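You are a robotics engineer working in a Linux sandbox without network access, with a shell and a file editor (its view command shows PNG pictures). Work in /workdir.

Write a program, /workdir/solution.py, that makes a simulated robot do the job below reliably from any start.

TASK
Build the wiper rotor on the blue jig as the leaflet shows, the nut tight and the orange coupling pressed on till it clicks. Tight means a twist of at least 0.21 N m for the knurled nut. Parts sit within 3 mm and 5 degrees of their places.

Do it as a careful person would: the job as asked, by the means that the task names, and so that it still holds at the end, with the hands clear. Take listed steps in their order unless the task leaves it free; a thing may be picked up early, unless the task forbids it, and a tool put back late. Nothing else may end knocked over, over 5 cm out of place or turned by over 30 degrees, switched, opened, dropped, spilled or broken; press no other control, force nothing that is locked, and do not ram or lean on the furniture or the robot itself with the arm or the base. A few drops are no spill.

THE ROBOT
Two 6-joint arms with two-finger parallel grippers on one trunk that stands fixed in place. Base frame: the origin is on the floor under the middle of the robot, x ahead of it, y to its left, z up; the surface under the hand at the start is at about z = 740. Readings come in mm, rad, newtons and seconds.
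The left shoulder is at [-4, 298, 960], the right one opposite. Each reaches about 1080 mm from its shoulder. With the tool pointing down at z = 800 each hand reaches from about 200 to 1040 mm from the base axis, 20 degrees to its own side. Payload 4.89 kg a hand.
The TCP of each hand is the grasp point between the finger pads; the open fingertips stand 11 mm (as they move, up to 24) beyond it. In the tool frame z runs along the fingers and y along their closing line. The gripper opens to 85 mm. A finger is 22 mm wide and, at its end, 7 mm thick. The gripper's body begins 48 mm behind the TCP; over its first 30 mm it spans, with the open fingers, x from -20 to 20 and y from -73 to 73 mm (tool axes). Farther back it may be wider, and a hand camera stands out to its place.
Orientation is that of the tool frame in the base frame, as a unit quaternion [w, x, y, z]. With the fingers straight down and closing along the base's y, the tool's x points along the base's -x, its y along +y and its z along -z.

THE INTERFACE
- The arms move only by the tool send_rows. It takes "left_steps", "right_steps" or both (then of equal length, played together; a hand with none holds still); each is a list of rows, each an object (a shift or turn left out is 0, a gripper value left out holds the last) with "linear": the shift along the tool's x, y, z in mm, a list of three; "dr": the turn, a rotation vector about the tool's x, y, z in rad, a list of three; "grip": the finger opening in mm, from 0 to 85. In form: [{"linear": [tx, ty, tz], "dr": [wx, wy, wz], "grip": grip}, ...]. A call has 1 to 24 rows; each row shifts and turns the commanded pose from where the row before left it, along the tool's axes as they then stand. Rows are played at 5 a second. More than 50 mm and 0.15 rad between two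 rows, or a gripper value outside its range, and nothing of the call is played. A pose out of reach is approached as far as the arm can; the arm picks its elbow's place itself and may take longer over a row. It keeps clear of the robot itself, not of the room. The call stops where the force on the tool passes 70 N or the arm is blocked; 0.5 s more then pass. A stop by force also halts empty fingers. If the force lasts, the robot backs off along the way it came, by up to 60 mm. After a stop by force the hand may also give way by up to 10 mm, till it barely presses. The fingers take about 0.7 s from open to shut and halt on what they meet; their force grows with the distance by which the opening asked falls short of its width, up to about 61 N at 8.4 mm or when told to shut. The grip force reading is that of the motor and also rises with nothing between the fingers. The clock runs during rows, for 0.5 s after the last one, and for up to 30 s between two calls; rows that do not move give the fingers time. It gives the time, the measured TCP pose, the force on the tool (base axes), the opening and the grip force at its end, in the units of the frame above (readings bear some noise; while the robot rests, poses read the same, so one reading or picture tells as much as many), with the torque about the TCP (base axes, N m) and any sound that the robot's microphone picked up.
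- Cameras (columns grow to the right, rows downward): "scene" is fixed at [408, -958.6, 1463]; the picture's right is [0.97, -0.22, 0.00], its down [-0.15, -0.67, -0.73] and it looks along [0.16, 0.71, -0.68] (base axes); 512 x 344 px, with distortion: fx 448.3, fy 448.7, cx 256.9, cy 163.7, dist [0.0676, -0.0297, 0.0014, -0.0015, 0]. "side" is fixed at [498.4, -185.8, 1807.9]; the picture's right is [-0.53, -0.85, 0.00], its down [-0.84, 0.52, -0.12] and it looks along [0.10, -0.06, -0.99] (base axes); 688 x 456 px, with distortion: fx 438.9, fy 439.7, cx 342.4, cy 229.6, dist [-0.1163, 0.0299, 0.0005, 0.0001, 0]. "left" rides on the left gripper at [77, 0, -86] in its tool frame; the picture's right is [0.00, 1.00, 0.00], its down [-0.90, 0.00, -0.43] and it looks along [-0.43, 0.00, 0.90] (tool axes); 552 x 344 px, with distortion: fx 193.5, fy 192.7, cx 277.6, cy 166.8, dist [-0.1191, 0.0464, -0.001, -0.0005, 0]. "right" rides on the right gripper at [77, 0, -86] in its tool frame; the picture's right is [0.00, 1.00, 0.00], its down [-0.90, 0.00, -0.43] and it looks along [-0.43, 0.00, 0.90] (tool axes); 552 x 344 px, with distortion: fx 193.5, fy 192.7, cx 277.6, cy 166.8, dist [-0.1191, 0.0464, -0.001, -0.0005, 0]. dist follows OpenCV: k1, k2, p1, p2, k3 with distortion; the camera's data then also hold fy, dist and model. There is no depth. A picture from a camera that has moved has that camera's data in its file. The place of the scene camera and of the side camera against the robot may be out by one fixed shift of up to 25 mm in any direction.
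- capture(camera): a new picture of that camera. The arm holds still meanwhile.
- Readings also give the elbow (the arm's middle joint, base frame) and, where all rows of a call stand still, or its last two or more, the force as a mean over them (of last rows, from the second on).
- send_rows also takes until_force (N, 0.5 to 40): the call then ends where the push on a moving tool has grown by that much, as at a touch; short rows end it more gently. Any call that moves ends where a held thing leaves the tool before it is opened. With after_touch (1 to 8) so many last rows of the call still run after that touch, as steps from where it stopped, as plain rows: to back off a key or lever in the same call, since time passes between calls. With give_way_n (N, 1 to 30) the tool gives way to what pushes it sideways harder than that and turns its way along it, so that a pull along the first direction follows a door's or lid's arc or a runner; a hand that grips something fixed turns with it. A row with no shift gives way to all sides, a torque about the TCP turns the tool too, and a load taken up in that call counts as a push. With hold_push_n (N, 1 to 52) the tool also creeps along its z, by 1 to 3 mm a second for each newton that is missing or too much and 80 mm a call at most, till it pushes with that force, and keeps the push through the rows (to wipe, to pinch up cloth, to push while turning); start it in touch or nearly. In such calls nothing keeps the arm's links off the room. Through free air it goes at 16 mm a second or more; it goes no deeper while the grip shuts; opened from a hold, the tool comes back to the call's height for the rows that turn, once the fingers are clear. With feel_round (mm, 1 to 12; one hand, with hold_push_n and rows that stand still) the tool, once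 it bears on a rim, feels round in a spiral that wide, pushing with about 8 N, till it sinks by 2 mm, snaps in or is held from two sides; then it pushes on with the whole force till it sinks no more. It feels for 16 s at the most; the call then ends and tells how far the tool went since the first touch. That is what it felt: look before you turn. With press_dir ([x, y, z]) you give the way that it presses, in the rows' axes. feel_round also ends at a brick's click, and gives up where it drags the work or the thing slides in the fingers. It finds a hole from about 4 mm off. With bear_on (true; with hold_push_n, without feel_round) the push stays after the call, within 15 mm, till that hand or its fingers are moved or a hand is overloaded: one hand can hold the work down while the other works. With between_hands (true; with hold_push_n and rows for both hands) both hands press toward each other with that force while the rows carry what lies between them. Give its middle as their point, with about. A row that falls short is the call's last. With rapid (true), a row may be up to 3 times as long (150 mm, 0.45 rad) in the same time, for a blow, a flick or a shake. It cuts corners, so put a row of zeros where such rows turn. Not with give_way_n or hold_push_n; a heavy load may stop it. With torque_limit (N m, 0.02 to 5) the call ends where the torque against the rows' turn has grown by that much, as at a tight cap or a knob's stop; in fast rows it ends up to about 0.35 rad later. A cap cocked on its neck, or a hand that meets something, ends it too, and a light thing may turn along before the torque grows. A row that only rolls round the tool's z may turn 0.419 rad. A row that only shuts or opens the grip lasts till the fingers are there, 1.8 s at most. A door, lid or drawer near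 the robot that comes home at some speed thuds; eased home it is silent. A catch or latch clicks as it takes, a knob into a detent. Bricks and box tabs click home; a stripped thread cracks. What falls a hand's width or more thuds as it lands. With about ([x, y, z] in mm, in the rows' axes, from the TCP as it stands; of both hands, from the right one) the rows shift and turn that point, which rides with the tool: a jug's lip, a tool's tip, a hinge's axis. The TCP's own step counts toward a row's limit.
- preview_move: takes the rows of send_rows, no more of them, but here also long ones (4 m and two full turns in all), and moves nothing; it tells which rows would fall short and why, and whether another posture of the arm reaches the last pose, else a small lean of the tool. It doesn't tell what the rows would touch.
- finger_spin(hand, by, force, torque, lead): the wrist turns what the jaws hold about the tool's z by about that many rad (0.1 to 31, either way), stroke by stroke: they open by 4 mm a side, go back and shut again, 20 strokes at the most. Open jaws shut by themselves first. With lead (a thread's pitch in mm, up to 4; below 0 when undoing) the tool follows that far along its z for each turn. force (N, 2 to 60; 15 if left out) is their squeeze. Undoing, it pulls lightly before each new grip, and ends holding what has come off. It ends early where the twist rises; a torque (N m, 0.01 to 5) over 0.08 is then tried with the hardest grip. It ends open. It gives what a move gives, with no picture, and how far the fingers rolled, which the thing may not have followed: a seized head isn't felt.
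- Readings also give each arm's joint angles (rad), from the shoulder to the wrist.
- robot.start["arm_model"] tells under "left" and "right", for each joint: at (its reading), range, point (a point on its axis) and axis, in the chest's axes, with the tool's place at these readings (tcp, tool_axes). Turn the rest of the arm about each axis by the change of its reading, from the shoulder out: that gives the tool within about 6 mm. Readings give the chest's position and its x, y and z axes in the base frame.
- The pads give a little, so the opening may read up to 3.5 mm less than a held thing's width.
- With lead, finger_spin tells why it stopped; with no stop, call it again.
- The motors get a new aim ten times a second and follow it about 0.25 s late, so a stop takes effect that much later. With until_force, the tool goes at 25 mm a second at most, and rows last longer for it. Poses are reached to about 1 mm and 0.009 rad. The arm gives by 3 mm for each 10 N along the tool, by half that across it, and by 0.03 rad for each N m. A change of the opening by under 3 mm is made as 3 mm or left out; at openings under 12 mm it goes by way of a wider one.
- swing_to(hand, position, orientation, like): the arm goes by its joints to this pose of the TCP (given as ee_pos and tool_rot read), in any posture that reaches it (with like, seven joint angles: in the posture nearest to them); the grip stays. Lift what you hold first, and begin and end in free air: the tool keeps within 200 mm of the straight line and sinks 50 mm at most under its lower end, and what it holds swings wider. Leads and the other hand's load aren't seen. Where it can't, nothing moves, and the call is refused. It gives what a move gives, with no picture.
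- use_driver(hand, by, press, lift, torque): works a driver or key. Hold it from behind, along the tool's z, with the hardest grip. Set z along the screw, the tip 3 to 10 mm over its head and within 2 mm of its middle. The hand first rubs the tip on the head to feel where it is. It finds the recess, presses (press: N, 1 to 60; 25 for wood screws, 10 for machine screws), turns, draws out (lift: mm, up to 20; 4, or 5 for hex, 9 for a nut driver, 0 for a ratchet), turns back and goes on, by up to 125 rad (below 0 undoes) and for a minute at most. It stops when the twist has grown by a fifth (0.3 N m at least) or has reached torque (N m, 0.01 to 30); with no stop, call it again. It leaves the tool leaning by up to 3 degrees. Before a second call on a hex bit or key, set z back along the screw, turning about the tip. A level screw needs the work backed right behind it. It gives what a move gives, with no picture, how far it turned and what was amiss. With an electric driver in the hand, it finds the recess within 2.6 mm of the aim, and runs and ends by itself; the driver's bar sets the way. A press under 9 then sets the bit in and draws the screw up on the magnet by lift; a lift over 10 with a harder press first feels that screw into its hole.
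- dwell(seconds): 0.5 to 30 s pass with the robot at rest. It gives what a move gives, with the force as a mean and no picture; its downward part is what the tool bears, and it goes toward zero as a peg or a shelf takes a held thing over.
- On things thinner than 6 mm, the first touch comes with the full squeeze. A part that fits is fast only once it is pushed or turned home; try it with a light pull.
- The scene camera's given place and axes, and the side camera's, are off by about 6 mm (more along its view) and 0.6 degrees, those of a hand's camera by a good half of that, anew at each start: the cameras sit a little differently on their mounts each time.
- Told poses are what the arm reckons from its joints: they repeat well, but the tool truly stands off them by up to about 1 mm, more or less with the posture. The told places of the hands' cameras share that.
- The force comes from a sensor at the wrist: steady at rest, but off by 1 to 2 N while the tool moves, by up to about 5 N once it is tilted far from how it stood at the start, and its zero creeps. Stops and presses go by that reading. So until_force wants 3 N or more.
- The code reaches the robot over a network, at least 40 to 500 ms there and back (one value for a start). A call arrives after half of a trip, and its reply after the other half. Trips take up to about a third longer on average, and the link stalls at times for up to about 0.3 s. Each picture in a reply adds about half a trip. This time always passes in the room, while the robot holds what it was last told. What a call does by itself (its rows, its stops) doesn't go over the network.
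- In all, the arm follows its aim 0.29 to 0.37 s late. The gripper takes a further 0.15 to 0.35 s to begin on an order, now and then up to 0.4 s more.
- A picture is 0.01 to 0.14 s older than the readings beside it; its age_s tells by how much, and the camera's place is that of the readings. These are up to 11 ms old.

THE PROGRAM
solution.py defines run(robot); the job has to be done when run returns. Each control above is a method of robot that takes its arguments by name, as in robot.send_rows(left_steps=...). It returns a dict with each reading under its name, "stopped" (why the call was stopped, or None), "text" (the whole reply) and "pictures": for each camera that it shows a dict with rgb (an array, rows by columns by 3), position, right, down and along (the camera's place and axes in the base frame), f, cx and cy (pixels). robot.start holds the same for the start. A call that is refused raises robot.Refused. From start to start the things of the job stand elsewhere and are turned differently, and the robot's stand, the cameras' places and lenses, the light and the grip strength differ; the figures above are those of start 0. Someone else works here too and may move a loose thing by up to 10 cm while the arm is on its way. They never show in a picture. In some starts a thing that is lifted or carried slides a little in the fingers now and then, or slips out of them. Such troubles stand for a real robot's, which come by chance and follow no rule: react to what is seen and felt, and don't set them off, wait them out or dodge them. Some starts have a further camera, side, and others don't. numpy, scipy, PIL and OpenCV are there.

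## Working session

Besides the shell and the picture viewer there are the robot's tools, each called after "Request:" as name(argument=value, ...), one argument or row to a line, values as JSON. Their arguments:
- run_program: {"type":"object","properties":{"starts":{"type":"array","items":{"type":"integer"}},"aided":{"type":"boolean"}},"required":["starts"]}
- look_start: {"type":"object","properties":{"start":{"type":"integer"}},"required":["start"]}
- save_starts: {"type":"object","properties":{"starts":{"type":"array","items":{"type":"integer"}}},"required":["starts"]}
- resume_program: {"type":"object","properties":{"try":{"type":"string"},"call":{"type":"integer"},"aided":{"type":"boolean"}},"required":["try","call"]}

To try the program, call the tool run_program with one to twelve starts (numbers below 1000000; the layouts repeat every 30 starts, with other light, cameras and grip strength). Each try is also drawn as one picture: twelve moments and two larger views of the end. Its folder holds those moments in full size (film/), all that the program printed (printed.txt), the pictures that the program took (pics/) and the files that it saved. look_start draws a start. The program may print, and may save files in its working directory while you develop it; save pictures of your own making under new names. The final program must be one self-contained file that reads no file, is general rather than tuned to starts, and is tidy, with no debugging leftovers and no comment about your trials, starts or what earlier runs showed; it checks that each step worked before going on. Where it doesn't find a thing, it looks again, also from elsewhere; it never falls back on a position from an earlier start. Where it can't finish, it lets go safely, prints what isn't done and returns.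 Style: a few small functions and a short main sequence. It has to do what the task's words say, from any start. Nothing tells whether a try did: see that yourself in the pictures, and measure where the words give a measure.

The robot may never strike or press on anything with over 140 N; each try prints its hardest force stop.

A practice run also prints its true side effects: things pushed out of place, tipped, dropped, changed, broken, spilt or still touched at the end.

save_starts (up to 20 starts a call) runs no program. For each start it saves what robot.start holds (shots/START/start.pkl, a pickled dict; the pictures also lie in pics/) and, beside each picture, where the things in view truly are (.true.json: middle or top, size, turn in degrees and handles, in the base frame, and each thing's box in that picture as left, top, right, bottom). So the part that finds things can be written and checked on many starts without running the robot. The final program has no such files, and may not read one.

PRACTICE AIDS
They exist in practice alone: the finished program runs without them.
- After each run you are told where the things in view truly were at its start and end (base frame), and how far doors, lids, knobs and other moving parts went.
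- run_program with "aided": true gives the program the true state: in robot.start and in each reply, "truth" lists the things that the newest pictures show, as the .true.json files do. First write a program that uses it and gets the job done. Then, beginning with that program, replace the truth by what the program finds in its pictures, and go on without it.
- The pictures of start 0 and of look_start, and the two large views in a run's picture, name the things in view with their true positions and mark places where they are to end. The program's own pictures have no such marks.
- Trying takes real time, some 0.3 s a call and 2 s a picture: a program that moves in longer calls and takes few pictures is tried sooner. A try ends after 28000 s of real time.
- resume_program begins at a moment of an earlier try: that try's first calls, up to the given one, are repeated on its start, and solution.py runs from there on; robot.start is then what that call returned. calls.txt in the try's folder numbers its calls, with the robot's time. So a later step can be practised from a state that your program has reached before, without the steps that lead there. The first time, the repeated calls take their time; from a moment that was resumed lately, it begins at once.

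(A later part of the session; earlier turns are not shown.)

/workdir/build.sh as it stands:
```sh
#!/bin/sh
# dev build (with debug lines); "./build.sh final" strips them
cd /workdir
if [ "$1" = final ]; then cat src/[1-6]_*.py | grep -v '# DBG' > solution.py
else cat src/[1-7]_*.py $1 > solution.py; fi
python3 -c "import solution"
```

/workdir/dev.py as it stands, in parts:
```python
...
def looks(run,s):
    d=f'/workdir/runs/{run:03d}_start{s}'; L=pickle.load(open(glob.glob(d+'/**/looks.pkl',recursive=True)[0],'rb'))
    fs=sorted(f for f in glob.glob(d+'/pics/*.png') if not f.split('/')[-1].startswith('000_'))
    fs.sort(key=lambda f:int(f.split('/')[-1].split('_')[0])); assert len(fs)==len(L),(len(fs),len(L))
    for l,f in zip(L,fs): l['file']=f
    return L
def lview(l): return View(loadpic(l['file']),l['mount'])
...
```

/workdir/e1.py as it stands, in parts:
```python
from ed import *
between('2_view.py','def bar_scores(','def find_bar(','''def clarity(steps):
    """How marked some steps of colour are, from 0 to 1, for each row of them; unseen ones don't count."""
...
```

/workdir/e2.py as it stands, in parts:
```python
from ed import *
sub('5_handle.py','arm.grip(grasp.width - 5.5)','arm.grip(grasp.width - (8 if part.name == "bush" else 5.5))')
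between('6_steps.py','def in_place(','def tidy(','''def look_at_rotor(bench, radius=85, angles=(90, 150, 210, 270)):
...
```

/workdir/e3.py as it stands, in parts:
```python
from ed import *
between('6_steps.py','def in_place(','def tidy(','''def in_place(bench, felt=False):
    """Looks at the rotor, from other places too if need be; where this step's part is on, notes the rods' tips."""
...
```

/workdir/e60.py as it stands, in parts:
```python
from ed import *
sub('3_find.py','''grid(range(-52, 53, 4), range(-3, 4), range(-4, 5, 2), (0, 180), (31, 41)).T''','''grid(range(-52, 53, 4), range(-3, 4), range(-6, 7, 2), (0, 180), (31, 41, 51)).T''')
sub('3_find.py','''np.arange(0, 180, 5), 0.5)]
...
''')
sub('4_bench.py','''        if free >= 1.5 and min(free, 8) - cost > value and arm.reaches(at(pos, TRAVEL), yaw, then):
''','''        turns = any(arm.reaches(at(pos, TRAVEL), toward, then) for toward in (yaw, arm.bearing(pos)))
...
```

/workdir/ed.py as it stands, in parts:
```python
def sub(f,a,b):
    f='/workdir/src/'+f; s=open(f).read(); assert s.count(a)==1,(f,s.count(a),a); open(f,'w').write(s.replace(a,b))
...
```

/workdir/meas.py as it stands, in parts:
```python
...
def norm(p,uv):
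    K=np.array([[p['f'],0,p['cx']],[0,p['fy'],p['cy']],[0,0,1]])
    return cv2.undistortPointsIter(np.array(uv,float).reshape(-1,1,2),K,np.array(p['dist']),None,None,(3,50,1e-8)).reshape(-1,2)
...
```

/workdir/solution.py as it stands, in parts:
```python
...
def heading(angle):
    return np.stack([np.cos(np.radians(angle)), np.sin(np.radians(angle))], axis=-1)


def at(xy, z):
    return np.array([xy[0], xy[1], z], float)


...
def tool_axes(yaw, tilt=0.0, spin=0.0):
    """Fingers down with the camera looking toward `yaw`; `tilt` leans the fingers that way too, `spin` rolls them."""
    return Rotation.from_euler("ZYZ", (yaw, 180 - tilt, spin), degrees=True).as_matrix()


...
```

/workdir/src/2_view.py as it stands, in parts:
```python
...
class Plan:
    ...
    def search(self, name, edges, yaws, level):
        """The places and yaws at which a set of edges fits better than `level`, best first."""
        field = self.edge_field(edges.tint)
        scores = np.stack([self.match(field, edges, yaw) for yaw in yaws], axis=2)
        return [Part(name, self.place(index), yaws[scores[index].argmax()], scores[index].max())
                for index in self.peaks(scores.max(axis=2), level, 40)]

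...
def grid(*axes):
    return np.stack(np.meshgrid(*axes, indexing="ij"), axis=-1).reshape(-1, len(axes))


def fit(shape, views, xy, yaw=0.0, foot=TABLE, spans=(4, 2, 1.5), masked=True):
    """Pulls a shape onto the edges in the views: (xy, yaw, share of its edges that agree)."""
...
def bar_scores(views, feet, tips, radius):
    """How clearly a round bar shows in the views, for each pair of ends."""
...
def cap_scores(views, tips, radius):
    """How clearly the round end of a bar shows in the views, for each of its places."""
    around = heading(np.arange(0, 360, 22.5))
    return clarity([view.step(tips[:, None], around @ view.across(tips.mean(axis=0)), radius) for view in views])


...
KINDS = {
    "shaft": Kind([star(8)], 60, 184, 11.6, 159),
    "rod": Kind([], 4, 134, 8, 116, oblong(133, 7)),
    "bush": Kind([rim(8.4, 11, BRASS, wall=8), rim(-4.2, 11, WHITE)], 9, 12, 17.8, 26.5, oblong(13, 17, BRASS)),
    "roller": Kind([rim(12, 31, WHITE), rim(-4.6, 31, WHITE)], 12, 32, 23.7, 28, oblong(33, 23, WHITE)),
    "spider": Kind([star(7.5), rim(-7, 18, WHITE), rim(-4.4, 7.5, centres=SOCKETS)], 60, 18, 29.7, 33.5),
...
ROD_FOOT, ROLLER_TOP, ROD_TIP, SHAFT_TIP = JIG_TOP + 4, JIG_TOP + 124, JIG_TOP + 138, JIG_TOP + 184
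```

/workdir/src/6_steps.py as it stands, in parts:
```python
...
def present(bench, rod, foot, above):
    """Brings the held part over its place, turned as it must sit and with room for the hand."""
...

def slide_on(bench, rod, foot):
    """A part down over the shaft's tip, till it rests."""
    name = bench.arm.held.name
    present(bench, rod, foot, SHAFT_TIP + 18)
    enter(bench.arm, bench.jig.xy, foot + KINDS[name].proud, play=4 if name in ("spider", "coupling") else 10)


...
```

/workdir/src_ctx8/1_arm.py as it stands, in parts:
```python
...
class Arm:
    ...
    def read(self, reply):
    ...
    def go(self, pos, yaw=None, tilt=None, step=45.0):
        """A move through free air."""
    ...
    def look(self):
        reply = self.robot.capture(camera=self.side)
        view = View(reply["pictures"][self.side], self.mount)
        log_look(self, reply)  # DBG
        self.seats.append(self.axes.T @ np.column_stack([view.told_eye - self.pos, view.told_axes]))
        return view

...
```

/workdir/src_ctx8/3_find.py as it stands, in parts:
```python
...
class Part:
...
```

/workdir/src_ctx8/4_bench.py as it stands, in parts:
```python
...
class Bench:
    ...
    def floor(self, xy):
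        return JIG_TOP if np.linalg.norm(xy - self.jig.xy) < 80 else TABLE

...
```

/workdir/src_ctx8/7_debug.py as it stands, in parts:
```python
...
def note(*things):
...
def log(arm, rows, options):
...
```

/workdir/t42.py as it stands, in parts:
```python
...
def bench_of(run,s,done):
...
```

View /workdir/v/a.png

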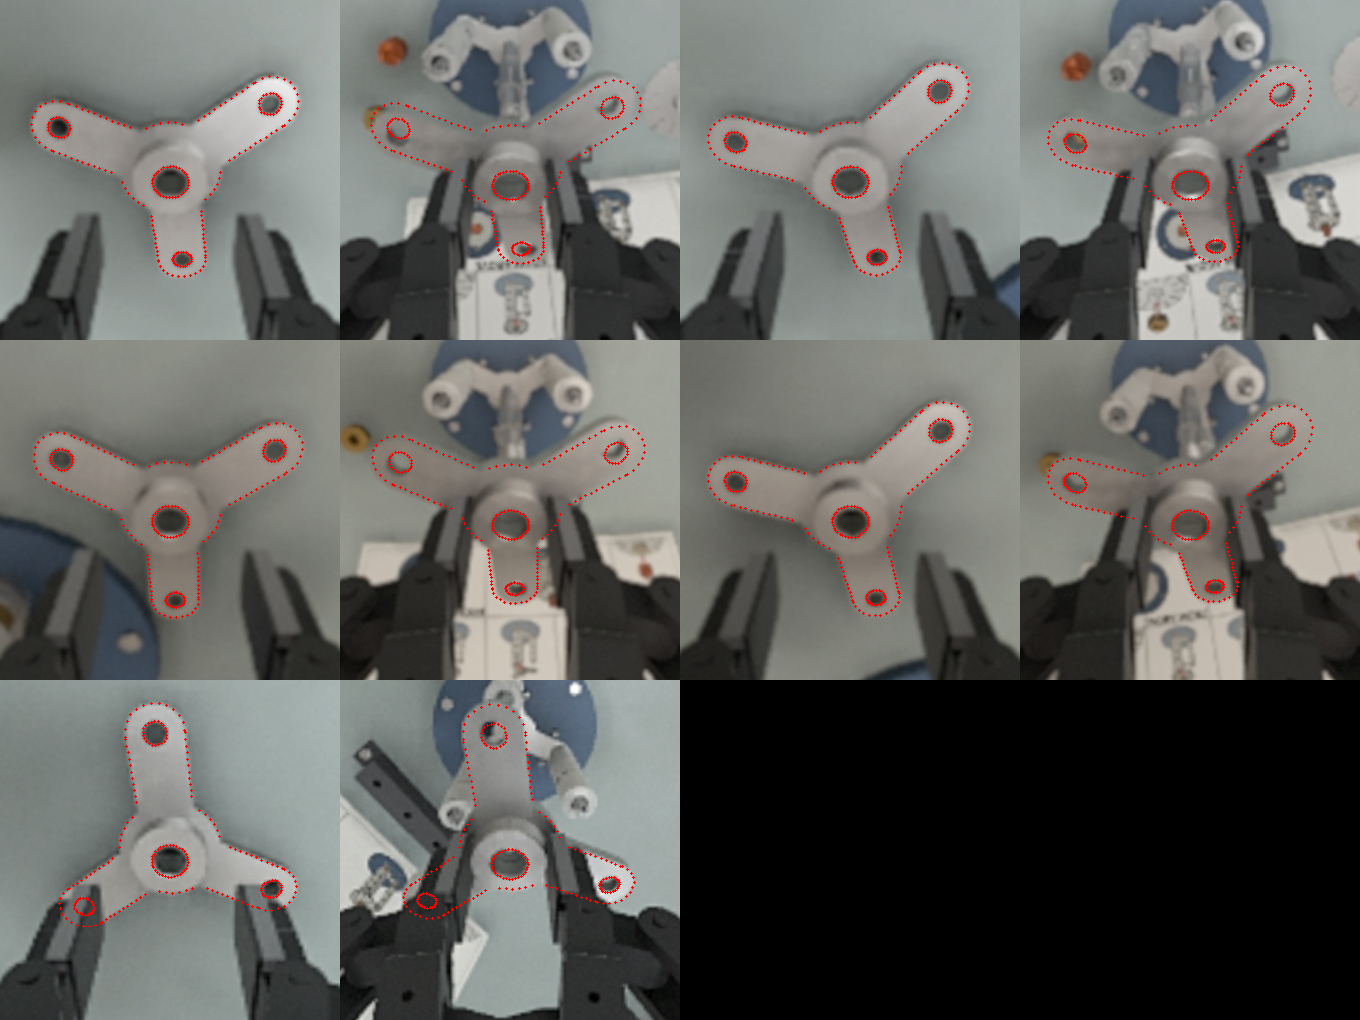

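```bash
cd /workdir && cat > t65.py <<'E'
from t42 import *
for name,step in (('spider',16),('shaft',0)):
 for run,ss in ((33,range(210,219)),(34,[219,220,221,222,223,224,226,227,228,229]),(36,range(230,240))):
  for s in ss:
    L=looks(run,s); b=bench_of(run,s,16); log=open(f'runs/{run:03d}_start{s}/log.txt').read().splitlines()
    O=[l for l in L if l['tag'] and l['tag'][0]=='over' and l['tag'][1]==name and np.linalg.norm(l['tag'][2]-b.jig.xy)<2]
    for o in O[:1]:
        r=[fit(KINDS[name].shape,[lview(o)],b.jig.xy,b.jig.yaw+d,o['tag'][3],(6,4,2,1.5)) for d in (0,4,-4)]
        low=[float(re.search(r'lowered \[.*?, .*?, ([\d.]+)\]',l)[1]) for l in log if ' lowered ' in l and o['call']<int(l[1:].split()[0])<o['call']+9]
        print(name,s,[(np.round(x[0]-b.jig.xy,1).tolist(),round(float(x[1]-b.jig.yaw),1),round(float(x[2]),2)) for x in r],low)
E
python3 t65.py
```

```text
spider 210 [([-0.3, -0.4], 0.1, 0.45), ([-0.3, -0.4], 0.1, 0.45), ([-0.4, -0.4], 0.2, 0.46)] [875.8]
spider 211 [([0.1, 0.3], -0.1, 0.46), ([-0.3, 3.1], 9.9, 0.22), ([0.1, 0.4], -0.1, 0.46)] [876.5]
spider 212 [([-1.4, -0.6], -0.4, 0.78), ([-1.4, -0.6], -0.4, 0.77), ([-1.4, -0.6], -0.4, 0.77)] [901.8, 901.6, 876.2]
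spider 213 [([-0.9, -0.3], 0.0, 0.74), ([-0.9, -0.3], 0.0, 0.74), ([-0.9, -0.3], 0.0, 0.74)] [876.5]
spider 214 [([-0.5, -1.1], -0.2, 0.33), ([-1.0, -0.8], 0.6, 0.31), ([-0.5, -1.1], -0.1, 0.33)] [876.3]
spider 215 [([0.1, 0.7], -0.1, 0.43), ([-0.0, 0.8], 0.2, 0.42), ([0.0, 0.8], 0.0, 0.4)] [901.8, 876.6]
spider 216 [([-1.7, -1.5], -2.8, 0.36), ([-1.8, -1.4], -2.9, 0.36), ([-1.7, -1.8], -2.8, 0.39)] [875.8]
spider 217 [([0.3, 0.1], 0.3, 0.71), ([-2.8, 2.4], 4.8, 0.4), ([0.3, 0.1], 0.3, 0.71)] [875.8]
spider 218 [([0.3, 0.1], -0.2, 0.83), ([-3.0, 1.7], 4.5, 0.52), ([0.3, 0.1], -0.2, 0.83)] [919.8, 876.2]
spider 219 [([0.5, -0.2], -0.2, 0.32), ([0.6, -0.1], -0.3, 0.33), ([0.6, -0.2], -0.3, 0.32)] [902.0, 875.7]
spider 220 [([-0.9, 7.6], 6.3, 0.27), ([1.0, -0.6], 0.1, 0.36), ([1.0, -0.7], 0.1, 0.36)] [876.0]
spider 221 [([-0.3, 0.9], 0.3, 0.77), ([-0.3, 0.9], 0.3, 0.77), ([-0.3, 0.9], 0.3, 0.77)] [875.6]
spider 222 [([0.3, 0.2], 0.1, 0.73), ([0.3, 0.1], 0.1, 0.73), ([0.3, 0.2], 0.1, 0.73)] [876.3]
spider 223 [([-0.6, -0.1], 3.7, 0.74), ([-0.6, -0.1], 3.7, 0.74), ([1.5, -1.0], 0.7, 0.46)] [876.4]
spider 224 [([0.3, -0.4], 0.1, 0.45), ([-0.6, 2.6], 1.4, 0.33), ([0.3, -0.5], 0.1, 0.46)] [875.7]
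spider 226 [([-0.1, 0.4], 0.3, 0.76), ([-0.1, 0.4], 0.3, 0.76), ([-0.1, 0.4], 0.3, 0.77)] [875.3]
spider 227 [([-0.5, 0.5], -0.4, 0.72), ([-0.5, 0.5], -0.4, 0.73), ([-0.5, 0.5], -0.4, 0.73)] [876.1]
spider 228 [([-0.0, 0.1], 0.2, 0.76), ([-0.0, 0.1], 0.2, 0.76), ([-0.0, 0.1], 0.2, 0.76)] [901.4, 875.8]
spider 229 [([-0.5, -0.7], -0.4, 0.35), ([-1.0, -0.6], 0.2, 0.36), ([-0.8, -0.7], 0.0, 0.35)] [876.3]
spider 230 [([-0.8, -0.8], -0.8, 0.38), ([3.0, 1.5], 4.5, 0.33), ([-0.8, -0.9], -0.8, 0.4)] [875.9]
spider 231 [([-0.6, -0.7], -0.2, 0.8), ([-0.6, -0.7], -0.2, 0.8), ([-0.6, -0.6], -0.2, 0.8)] [875.9]
spider 232 [([-0.2, -0.4], 0.6, 0.31), ([-7.7, 0.3], 18.0, 0.22), ([-0.1, -0.4], 0.5, 0.32)] [876.3]
spider 233 [([0.7, 0.4], -0.5, 0.55), ([0.7, 0.4], -0.5, 0.54), ([0.7, 0.4], -0.5, 0.54)] [875.4]
spider 234 [([0.4, 1.2], 0.2, 0.39), ([0.4, 1.2], 0.2, 0.4), ([0.4, 1.2], 0.2, 0.4)] [875.9]
spider 235 [([-0.2, -0.9], 0.1, 0.39), ([-0.2, -0.9], 0.1, 0.38), ([-0.2, -0.9], 0.1, 0.39)] [919.8, 875.8]
spider 236 [([-0.8, 0.0], -0.1, 0.74), ([-0.8, 0.0], -0.2, 0.74), ([-0.8, -0.0], -0.2, 0.74)] [875.8]
spider 237 [([0.6, -0.2], 3.8, 0.77), ([0.5, -0.2], 3.8, 0.77), ([0.5, -0.2], 3.8, 0.77)] [887.3, 887.6]
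spider 238 [([0.6, -0.8], -0.6, 0.39), ([0.5, -0.9], -0.9, 0.36), ([0.5, -0.8], -0.7, 0.39)] [875.7]
spider 239 [([-0.5, -0.4], 2.6, 0.91), ([-0.5, -0.4], 2.6, 0.9), ([-0.5, -0.4], 2.6, 0.9)] [885.7, 886.0]
shaft 210 [([1.1, 0.8], -1.3, 0.5), ([1.0, 0.8], -1.3, 0.5), ([1.1, 0.8], -1.3, 0.51)] [749.4]
shaft 211 [([0.3, -0.2], -0.4, 0.54), ([0.3, -0.2], -0.3, 0.54), ([0.3, -0.2], -0.3, 0.54)] [749.9]
shaft 212 [([-1.7, -0.6], -0.5, 0.51), ([-1.8, -0.6], -0.5, 0.52), ([-1.7, -0.5], -0.5, 0.54)] [750.9]
shaft 213 [([-0.7, 0.1], 0.0, 0.55), ([-0.7, 0.1], 0.0, 0.54), ([-0.7, 0.1], 0.0, 0.54)] [749.3]
shaft 214 [([-0.9, -1.3], -0.6, 0.49), ([-0.9, -1.4], -0.6, 0.49), ([-0.9, -1.4], -0.6, 0.49)] [750.2]
shaft 215 [([-0.9, -0.0], 0.5, 0.52), ([-0.8, 0.0], 0.4, 0.53), ([-0.9, -0.0], 0.5, 0.53)] [749.7]
shaft 216 [([-0.0, 0.1], 0.1, 0.43), ([-0.0, 0.2], 0.1, 0.43), ([0.0, 0.2], 0.1, 0.43)] [750.0]
shaft 217 [([-0.4, -0.4], -0.2, 0.51), ([-0.4, -0.4], -0.2, 0.52), ([-0.4, -0.4], -0.2, 0.51)] [749.8]
shaft 218 [([-0.3, -1.2], 0.1, 0.56), ([-0.3, -1.2], 0.1, 0.56), ([-0.3, -1.2], 0.1, 0.54)] [750.31]
shaft 219 [([0.3, -1.6], 0.3, 0.56), ([0.3, -1.6], 0.3, 0.55), ([0.3, -1.6], 0.2, 0.55)] [750.3]
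shaft 220 [([-0.8, -1.3], 0.0, 0.46), ([-0.8, -1.2], 0.0, 0.47), ([-0.8, -1.2], -0.0, 0.46)] [750.1]
shaft 221 [([-1.0, 0.8], 0.6, 0.45), ([-1.0, 0.8], 0.5, 0.47), ([-1.0, 0.8], 0.5, 0.45)] [750.1]
shaft 222 [([-0.6, 0.8], -0.5, 0.43), ([-0.6, 0.7], -0.6, 0.45), ([-0.7, 0.7], -0.5, 0.42)] [749.4]
shaft 223 [([-1.4, -0.9], 1.4, 0.43), ([-1.2, -1.1], 1.7, 0.44), ([-1.3, -1.0], 1.6, 0.41)] [750.2]
shaft 224 [([-0.4, -0.8], -1.1, 0.5), ([-0.5, -0.9], -1.1, 0.56), ([-0.5, -0.9], -1.1, 0.54)] [750.6]
shaft 226 [([-0.5, -1.4], 0.0, 0.45), ([-0.4, -1.5], 0.1, 0.46), ([-0.5, -1.4], 0.0, 0.44)] [749.3]
shaft 227 [([-0.9, 1.6], 1.0, 0.44), ([-0.9, 1.6], 1.0, 0.45), ([-0.9, 1.6], 1.0, 0.42)] [749.3]
shaft 228 [([-1.4, 0.1], 0.1, 0.48), ([-1.4, 0.1], 0.2, 0.47), ([-1.4, 0.1], 0.2, 0.47)] [750.5]
shaft 229 [([-0.2, -0.6], 0.0, 0.54), ([-0.2, -0.6], -0.0, 0.54), ([-0.2, -0.6], 0.1, 0.53)] [749.8]
shaft 230 [([-1.6, -1.2], -0.9, 0.46), ([-1.6, -1.3], -0.8, 0.48), ([-1.6, -1.2], -0.9, 0.49)] [750.0]
shaft 231 [([-0.8, 1.2], -0.0, 0.45), ([-0.7, 1.2], -0.0, 0.44), ([-0.7, 1.2], -0.0, 0.46)] [750.2]
shaft 232 [([-0.1, 1.3], 0.2, 0.57), ([-0.1, 1.3], 0.1, 0.55), ([-0.1, 1.3], 0.1, 0.55)] [750.0]
shaft 233 [([-0.6, -0.1], -0.4, 0.5), ([-0.7, -0.1], -0.4, 0.5), ([-0.6, -0.1], -0.3, 0.5)] [749.3]
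shaft 234 [([-0.3, 0.7], -0.2, 0.5), ([-0.3, 0.8], -0.2, 0.5), ([-0.3, 0.8], -0.1, 0.5)] [749.5]
shaft 235 [([-1.2, 0.3], -0.3, 0.53), ([-1.2, 0.3], -0.3, 0.53), ([-1.2, 0.2], -0.3, 0.54)] [750.41]
shaft 236 [([-0.5, -0.4], -0.2, 0.54), ([-0.5, -0.4], -0.2, 0.54), ([-0.5, -0.4], -0.2, 0.54)] [749.6]
shaft 237 [([-0.9, 2.9], -0.3, 0.45), ([-0.9, 2.9], -0.3, 0.45), ([-0.8, 2.9], -0.3, 0.46)] [749.8]
shaft 238 [([-2.3, -2.6], -0.6, 0.43), ([-2.2, -2.6], -0.6, 0.43), ([-2.2, -2.7], -0.6, 0.44)] [749.8]
shaft 239 [([-1.0, -2.0], 0.7, 0.45), ([-1.0, -2.0], 0.7, 0.45), ([-1.1, -1.9], 0.7, 0.46)] [750.1]
```

```bash
cd /workdir && grep -B12 -A22 'did not close' runs/036_start239/log.txt | grep -v found | cut -c1-200; cat > e4.py <<'E'
from ed import *
sub('6_steps.py','''def slide_on(bench, rod, foot):
    """A part down over the shaft's tip, till it rests."""
    name = bench.arm.held.name
    present(bench, rod, foot, SHAFT_TIP + 18)
''','''def true_up(bench, foot):
    """The spider may turn as the fingers shut on it: looks at it in the hand, and turns the hand to suit."""
    arm, jig = bench.arm, bench.jig
    views = [arm.look()]
    _, yaw, share = max((fit(KINDS["spider"].shape, views, jig.xy, jig.yaw + turn, foot, (6, 4, 2, 1.5))
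                         for turn in (0, 4, -4)), key=lambda found: found[2])
    note("true up", yaw - jig.yaw, share)  # DBG
    if share > 0.3 and abs(yaw - jig.yaw) < 9:
        arm.go(arm.aim, arm.yaw + jig.yaw - yaw)


def slide_on(bench, rod, foot):
    """A part down over the shaft's tip, till it rests."""
    name = bench.arm.held.name
    present(bench, rod, foot, SHAFT_TIP + 18)
    if name == "spider":
        true_up(bench, SHAFT_TIP + 18)
''')
E
python3 e4.py && ./build.sh
```

```text
#21 mount [-0.24, -0.89, 7.15, -0.44, 0.16, -0.01] 0.42 [725.01, -249.83, 0.03]
#21 jig [ 725.  -249.8] yaw 0.0 sc 0.00 rack [ 865.8 -249.7] yaw -0.0 sc 0.89 leaflet [ 925.8 -246.7] yaw -0.0 sc 0.85
#36 stem [724.78, -127.22] 0.22
#36 stem [529.84, -167.47] 0.63
#51 stem [724.57, -127.17] 0.22
#51 stem [529.84, -167.47] 0.63
#65 examined [799.69, -588.78] 850.0 coupling/L [ 799.2 -588.2] yaw 0.4 sc 0.37 coupling [ 799.5 -588.2] yaw 0.0 sc 0.74 coupling [ 799.5 -588.2] yaw 0.0 sc 0.74
#65 STEP 0 shaft None 126.2
#69 hover disc [885.93, 56.56] [-1.08, -0.11] 0.54 yaw 22.5 tilt 18
#72 gripped [880.8, 55.0, 771.2] [0.01, 0.57, 0.68] 21.6 0.2 [0.5, 0.0, 0.4]
#73 LOST the fingers did not close on the disc
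#90 stem [724.78, -126.46] 0.16
#90 stem [529.63, -167.07] 0.6
#103 examined [800.15, -587.66] 850.0 coupling/L [ 799.1 -587.7] yaw 218.4 sc 0.32 coupling [ 799.4 -588.4] yaw 0.0 sc 0.77 coupling [ 799.4 -588.4] yaw 0.0 sc 0.76
#107 hover disc [946.77, 48.84] [-0.24, -0.33] 0.48 yaw 22.5 tilt 34
#110 gripped [937.7, 44.7, 770.7] [0.23, -0.28, -0.37] 27.2 36.3 [1.5, 0.5, 1.5]
#110 put down disc upright [775.01, 50.17] 22.5 37.48
#115     right [766.5, 47.1, 770.8] F [2.1, 0.5, 1.3] w 27.2 [] stopped in row 13 (right hand): TOUCH
#115 lowered [775.87, 50.96, 739.75] aim [775.01, 50.17] 736.0
#131 hover shaft [528.7, -166.95] [-0.93, 0.12] 0.57 yaw 15.0 tilt 0
#134 gripped [529.2, -166.7, 898.8] [0.5, 0.25, -0.2] 11.5 15.8 [0.2, -0.1, 0.3]
#134 present shaft 59.64 77.54
#140 lowered [725.1, -249.7, 750.1] aim [725.01, -249.83] 748.0
#152 in place shaft 0.35
#152 stem [725.01, -249.83] 0.64
#152 STEP 1 rod 0 291.8
#158 gripped [865.7, -250.1, 860.2] [-0.14, -0.44, 0.2] 7.9 30.9 [-0.1, 0.0, 0.2]
#158 present rod 0.0 17.0
#164 lowered [773.0, -249.17, 754.0] aim [773.01, -249.81] 752.0
#166     right [773.3, -251.9, 872.0] F [-0.4, 0.8, -0.4] w 7.9 [] stopped in row 2 (right hand): TOUCH
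#168     right [772.7, -246.2, 871.6] F [0.3, -0.3, -0.4] w 7.9 [] stopped in row 2 (right hand): TOUCH
#169 captive [True, True]
```

```bash
cd /workdir && ./build.sh final && wc -l solution.py && awk 'length>120{print FILENAME": "FNR": "length}' solution.py; python3 - <<'E'
import ast,re,collections
src=open('/workdir/solution.py').read(); t=ast.parse(src)
words=collections.Counter(re.findall(r'[A-Za-z_]\w*',src))
for n in ast.walk(t):
    if isinstance(n,(ast.FunctionDef,ast.ClassDef)) and words[n.name]<2: print('unused',n.name)
    if isinstance(n,(ast.Import,ast.ImportFrom)):
        for a in n.names:
            if words[a.asname or a.name]<2: print('unused import',a.name)
    if isinstance(n,ast.FunctionDef):
        st={x.id for x in ast.walk(n) if isinstance(x,ast.Name) and isinstance(x.ctx,ast.Store)}|{a.arg for a in n.args.args}
        ld={x.id for x in ast.walk(n) if isinstance(x,ast.Name) and isinstance(x.ctx,ast.Load)}
        for u in st-ld-{'_','self'}: print('unused local',n.name,u)
for n in t.body:
    if isinstance(n,ast.Assign):
        for x in ast.walk(n.targets[0]):
            if isinstance(x,ast.Name) and words[x.id]<2: print('unused const',x.id)
for m in set(re.findall(r'self\.(\w+) *=',src)):
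    if len(re.findall(r'\.'+m+r'\b',src))<2: print('attr',m)
print(max((n.end_lineno-n.lineno,n.name) for n in ast.walk(t) if isinstance(n,ast.FunctionDef)))
E
grep -n "note(\|tag(\|log(\|torture\|truth\|open(" solution.py
```

```text
1494 solution.py
solution.py: 379: 123
solution.py: 661: 121
solution.py: 768: 121
solution.py: 866: 122
solution.py: 873: 122
solution.py: 1179: 123
solution.py: 1373: 122
solution.py: 1407: 122
unused run
(41, 'calibrate')
226:        log = np.log(picture["rgb"].astype(np.float32) + 6)
911:def in_the_open(bench, part):
968:            bench.loose += best_apart(part for part in parts if in_the_open(bench, part))[:1]
973:        hints = best_apart(part for part in hints if part.name == name and in_the_open(bench, part))
986:        real = part.score > 0.33 and in_the_open(bench, part) and not bench.on_jig(part)
```

```bash
cd /workdir && for n in 379 661 768 866 873 1179 1373 1407; do sed -n "${n}p" solution.py; done; sed -n '/^def carry/,/^def captive/p;/^def tighten/,/^def find_tip/p;/^def run/,$p' solution.py
```

```text
    around = np.pad(heading(np.linspace(0, 360, int(np.clip(5 * abs(radius), 20, 120)), endpoint=False)), ((0, 0), (0, 1)))
        part.xy, part.yaw, part.score, part.pose = middles[scores.argmax()], yaws[scores.argmax()], scores.max(), "lying"
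    points = np.vstack([grid(np.linspace(x0, x1, int(x1 - x0) // 9 + 2), np.linspace(y0, y1, int(y1 - y0) // 9 + 2), [z])
        pos = at(place - side * (11 - abs(tilt) / 6.4) * heading(yaw), bench.floor(place) + 2) - axes @ (11 * side, 0, 24)
            foot = axes.T @ (at(part.xy, bench.floor(part.xy) + before) - pos) * (1, 0, 1) - after * tool_axes(0, then)[2]
            parts = [Part(grasp.name, xy + 12 * (-1) ** k * heading(yaw + grasp.turn + 90), yaw + grasp.turn, pose="lying")
    scores = bar_scores(views, foot + 60 * axes, foot + 130 * axes, 4) + 0.7 * cap_scores(views, foot + 131.5 * axes, 3.5)
    """Tells whether this step's part is on the rotor; one that was felt home on the jig's axis need show less clearly."""
def carry(bench, arm, xy, foot, yaw):
    """Brings the held part's foot to a place, steadily and no higher than the things on the way demand."""
    grasp, obstacles = arm.held, bench.obstacles()
    goal = grasp.pos(xy, foot, yaw)
    top = max(clear_height(arm, place, yaw, obstacles) for place in np.linspace(arm.aim[:2], goal[:2], 20))
    poses = arm.route(goal, yaw, grasp.tilt, max(top, goal[2], TRAVEL))
    for way in np.linspace(poses[:-1], poses[1:], 40, axis=1):
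        heights = np.maximum.accumulate([clear_height(arm, pose[:2], pose[2], obstacles) for pose in way])
        for leg in sorted({np.searchsorted(heights, heights[0] + 20) - 1, len(way) - 1}):
            arm.rise(heights[leg], step=20)
            arm.go(at(way[leg], max(heights[leg], arm.aim[2])), *way[leg, 2:], step=25)
    arm.go(goal, step=20)


def lower(arm, xy, foot):
    """Feels the held part down till its foot is at a height or it touches; returns the foot's height."""
    arm.feel(arm.held.pos(xy, foot, arm.yaw))
    return (arm.pos + arm.axes @ arm.held.foot)[2]


def captive(arm):
def tighten(bench):
    """Runs the nut down the thread till it takes well over the twist that is asked for."""
    arm, (grasp, _), seat = bench.arm, next(grasps("nut")), STEPS[bench.done][2]
    arm.travel(at(bench.jig.xy, TRAVEL), arm.bearing(bench.jig.xy))
    arm.grip(grasp.opening)
    arm.feel(grasp.pos(bench.jig.xy, seat + KINDS["nut"].proud, arm.yaw))
    for _ in range(4):
        reply = arm.read(bench.robot.finger_spin(hand=arm.side, by=24, force=15, torque=0.32, lead=2.2))
        if reply["stopped"]:
            break
    height = top_height(bench, 17, seat + KINDS["nut"].height)
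    arm.rise(step=15)
    if "rose to the torque" not in reply["text"] or height > 3:
        raise Trouble("the nut did not come tight at the end of its thread")


def press_home(bench):
    """Presses on the coupling with the shut fingers, ever harder, till it has clicked."""
    arm, top = bench.arm, STEPS[bench.done][2] + KINDS["coupling"].height
    arm.travel(at(bench.jig.xy, TRAVEL + 10), arm.bearing(bench.jig.xy))
    top_height(bench, 0, top)
    for push in (15, 25, 35, 45, 52):
        if "snap" not in arm.heard:
            arm.send([{}] * 8, hold_push_n=push)
    height = top_height(bench, 0, top)
    arm.rise(TRAVEL + 10, step=10)
    if "snap" not in arm.heard or height > 3:
        raise Trouble("the coupling did not click home")


def find_tip(bench, views, rod, steps):
def run(robot):
    bench = Bench(robot)
    try:
        prepare(bench)
        for name, _, _ in STEPS:
            fit_next(bench)
            if name == "nut":
                tighten(bench)
            if name == "coupling":
                press_home(bench)
            bench.done += 1
        print("The rotor is built, the nut is tight and the coupling has clicked.")
    except Exception as why:
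        print(f"Stopped: {why}.  Not done:", ", ".join(name for name, _, _ in STEPS[bench.done:]))
    let_go(bench)
```

```bash
cd /workdir && grep -l -i crack runs/*/log.txt runs/*/calls.txt 2>/dev/null | head; grep -h -A1 "twist\|torque that" runs/036_start23[0-3]/log.txt | cut -c1-300 | head -12; cat > e5.py <<'E'
from ed import *
sub('2_view.py','''    around = np.pad(heading(np.linspace(0, 360, int(np.clip(5 * abs(radius), 20, 120)), endpoint=False)), ((0, 0), (0, 1)))
''','''    count = int(np.clip(5 * abs(radius), 20, 120))
    around = np.pad(heading(np.linspace(0, 360, count, endpoint=False)), ((0, 0), (0, 1)))
''')
sub('3_find.py','''        part.xy, part.yaw, part.score, part.pose = middles[scores.argmax()], yaws[scores.argmax()], scores.max(), "lying"
''','''        best = scores.argmax()
        part.xy, part.yaw, part.score, part.pose = middles[best], yaws[best], scores[best], "lying"
''')
sub('4_bench.py','''    points = np.vstack([grid(np.linspace(x0, x1, int(x1 - x0) // 9 + 2), np.linspace(y0, y1, int(y1 - y0) // 9 + 2), [z])
''','''    points = np.vstack([grid(*[np.linspace(a, b, int(b - a) // 9 + 2) for a, b in [(x0, x1), (y0, y1)]], [z])
''')
sub('4_bench.py','''        pos = at(place - side * (11 - abs(tilt) / 6.4) * heading(yaw), bench.floor(place) + 2) - axes @ (11 * side, 0, 24)
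''','''        corner = at(place - side * (11 - abs(tilt) / 6.4) * heading(yaw), bench.floor(place) + 2)
        pos = corner - axes @ (11 * side, 0, 24)
''')
sub('4_bench.py','''            foot = axes.T @ (at(part.xy, bench.floor(part.xy) + before) - pos) * (1, 0, 1) - after * tool_axes(0, then)[2]
''','''            middle = axes.T @ (at(part.xy, bench.floor(part.xy) + before) - pos) * (1, 0, 1)
            foot = middle - after * tool_axes(0, then)[2]
''')
sub('5_handle.py','''            parts = [Part(grasp.name, xy + 12 * (-1) ** k * heading(yaw + grasp.turn + 90), yaw + grasp.turn, pose="lying")
                     for k, yaw in enumerate(yaws)]
''','''            parts = [Part(grasp.name, xy + 12 * (-1) ** k * heading(axis + 90), axis, pose="lying")
                     for k, axis in enumerate(yaws + grasp.turn)]
''')
sub('6_steps.py','''    scores = bar_scores(views, foot + 60 * axes, foot + 130 * axes, 4) + 0.7 * cap_scores(views, foot + 131.5 * axes, 3.5)
''','''    scores = (bar_scores(views, foot + 60 * axes, foot + 130 * axes, 4)
              + 0.7 * cap_scores(views, foot + 131.5 * axes, 3.5))
''')
sub('6_steps.py','''    """Tells whether this step's part is on the rotor; one that was felt home on the jig's axis need show less clearly."""''','''    """Tells whether this step's part is on the rotor; one that was felt home on its axis may show less clearly."""''')
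E
python3 e5.py && ./build.sh final && awk 'length>120' solution.py; cp solution.py final_a.py; md5sum solution.py
```

```text
#847     right [675.8, -300.4, 934.9] F [0.3, -0.1, 0.0] w 47.2 [] the twist at the wrist rose to the torque asked for
#847 spin [675.8, -300.4, 934.9] 3.93 stopped: the twist at the wrist rose to the torque asked for
#850     right [675.5, -300.4, 943.2] F [0.6, -0.2, 1.2] w 17.2 [] stopped in row 13 (right hand): TOUCH
--
#1003     right [675.3, -199.5, 935.0] F [-1.3, 0.5, -0.2] w 46.7 [] the twist at the wrist rose to the torque asked for
#1003 spin [675.3, -199.5, 935.0] 3.47 stopped: the twist at the wrist rose to the torque asked for
#1006     right [675.5, -199.7, 943.1] F [-1.5, -0.1, 0.6] w 16.6 [] stopped in row 13 (right hand): TOUCH
--
#699     right [625.1, -199.3, 933.0] F [0.3, -0.8, -0.2] w 46.0 [] the twist at the wrist rose to the torque asked for
#699 spin [625.1, -199.3, 933.0] 3.53 stopped: the twist at the wrist rose to the torque asked for
#702     right [625.6, -199.4, 943.1] F [0.3, -1.2, 0.9] w 17.3 [] stopped in row 13 (right hand): TOUCH
--
210af8023d25159798e116cebbf45b25  solution.py
```

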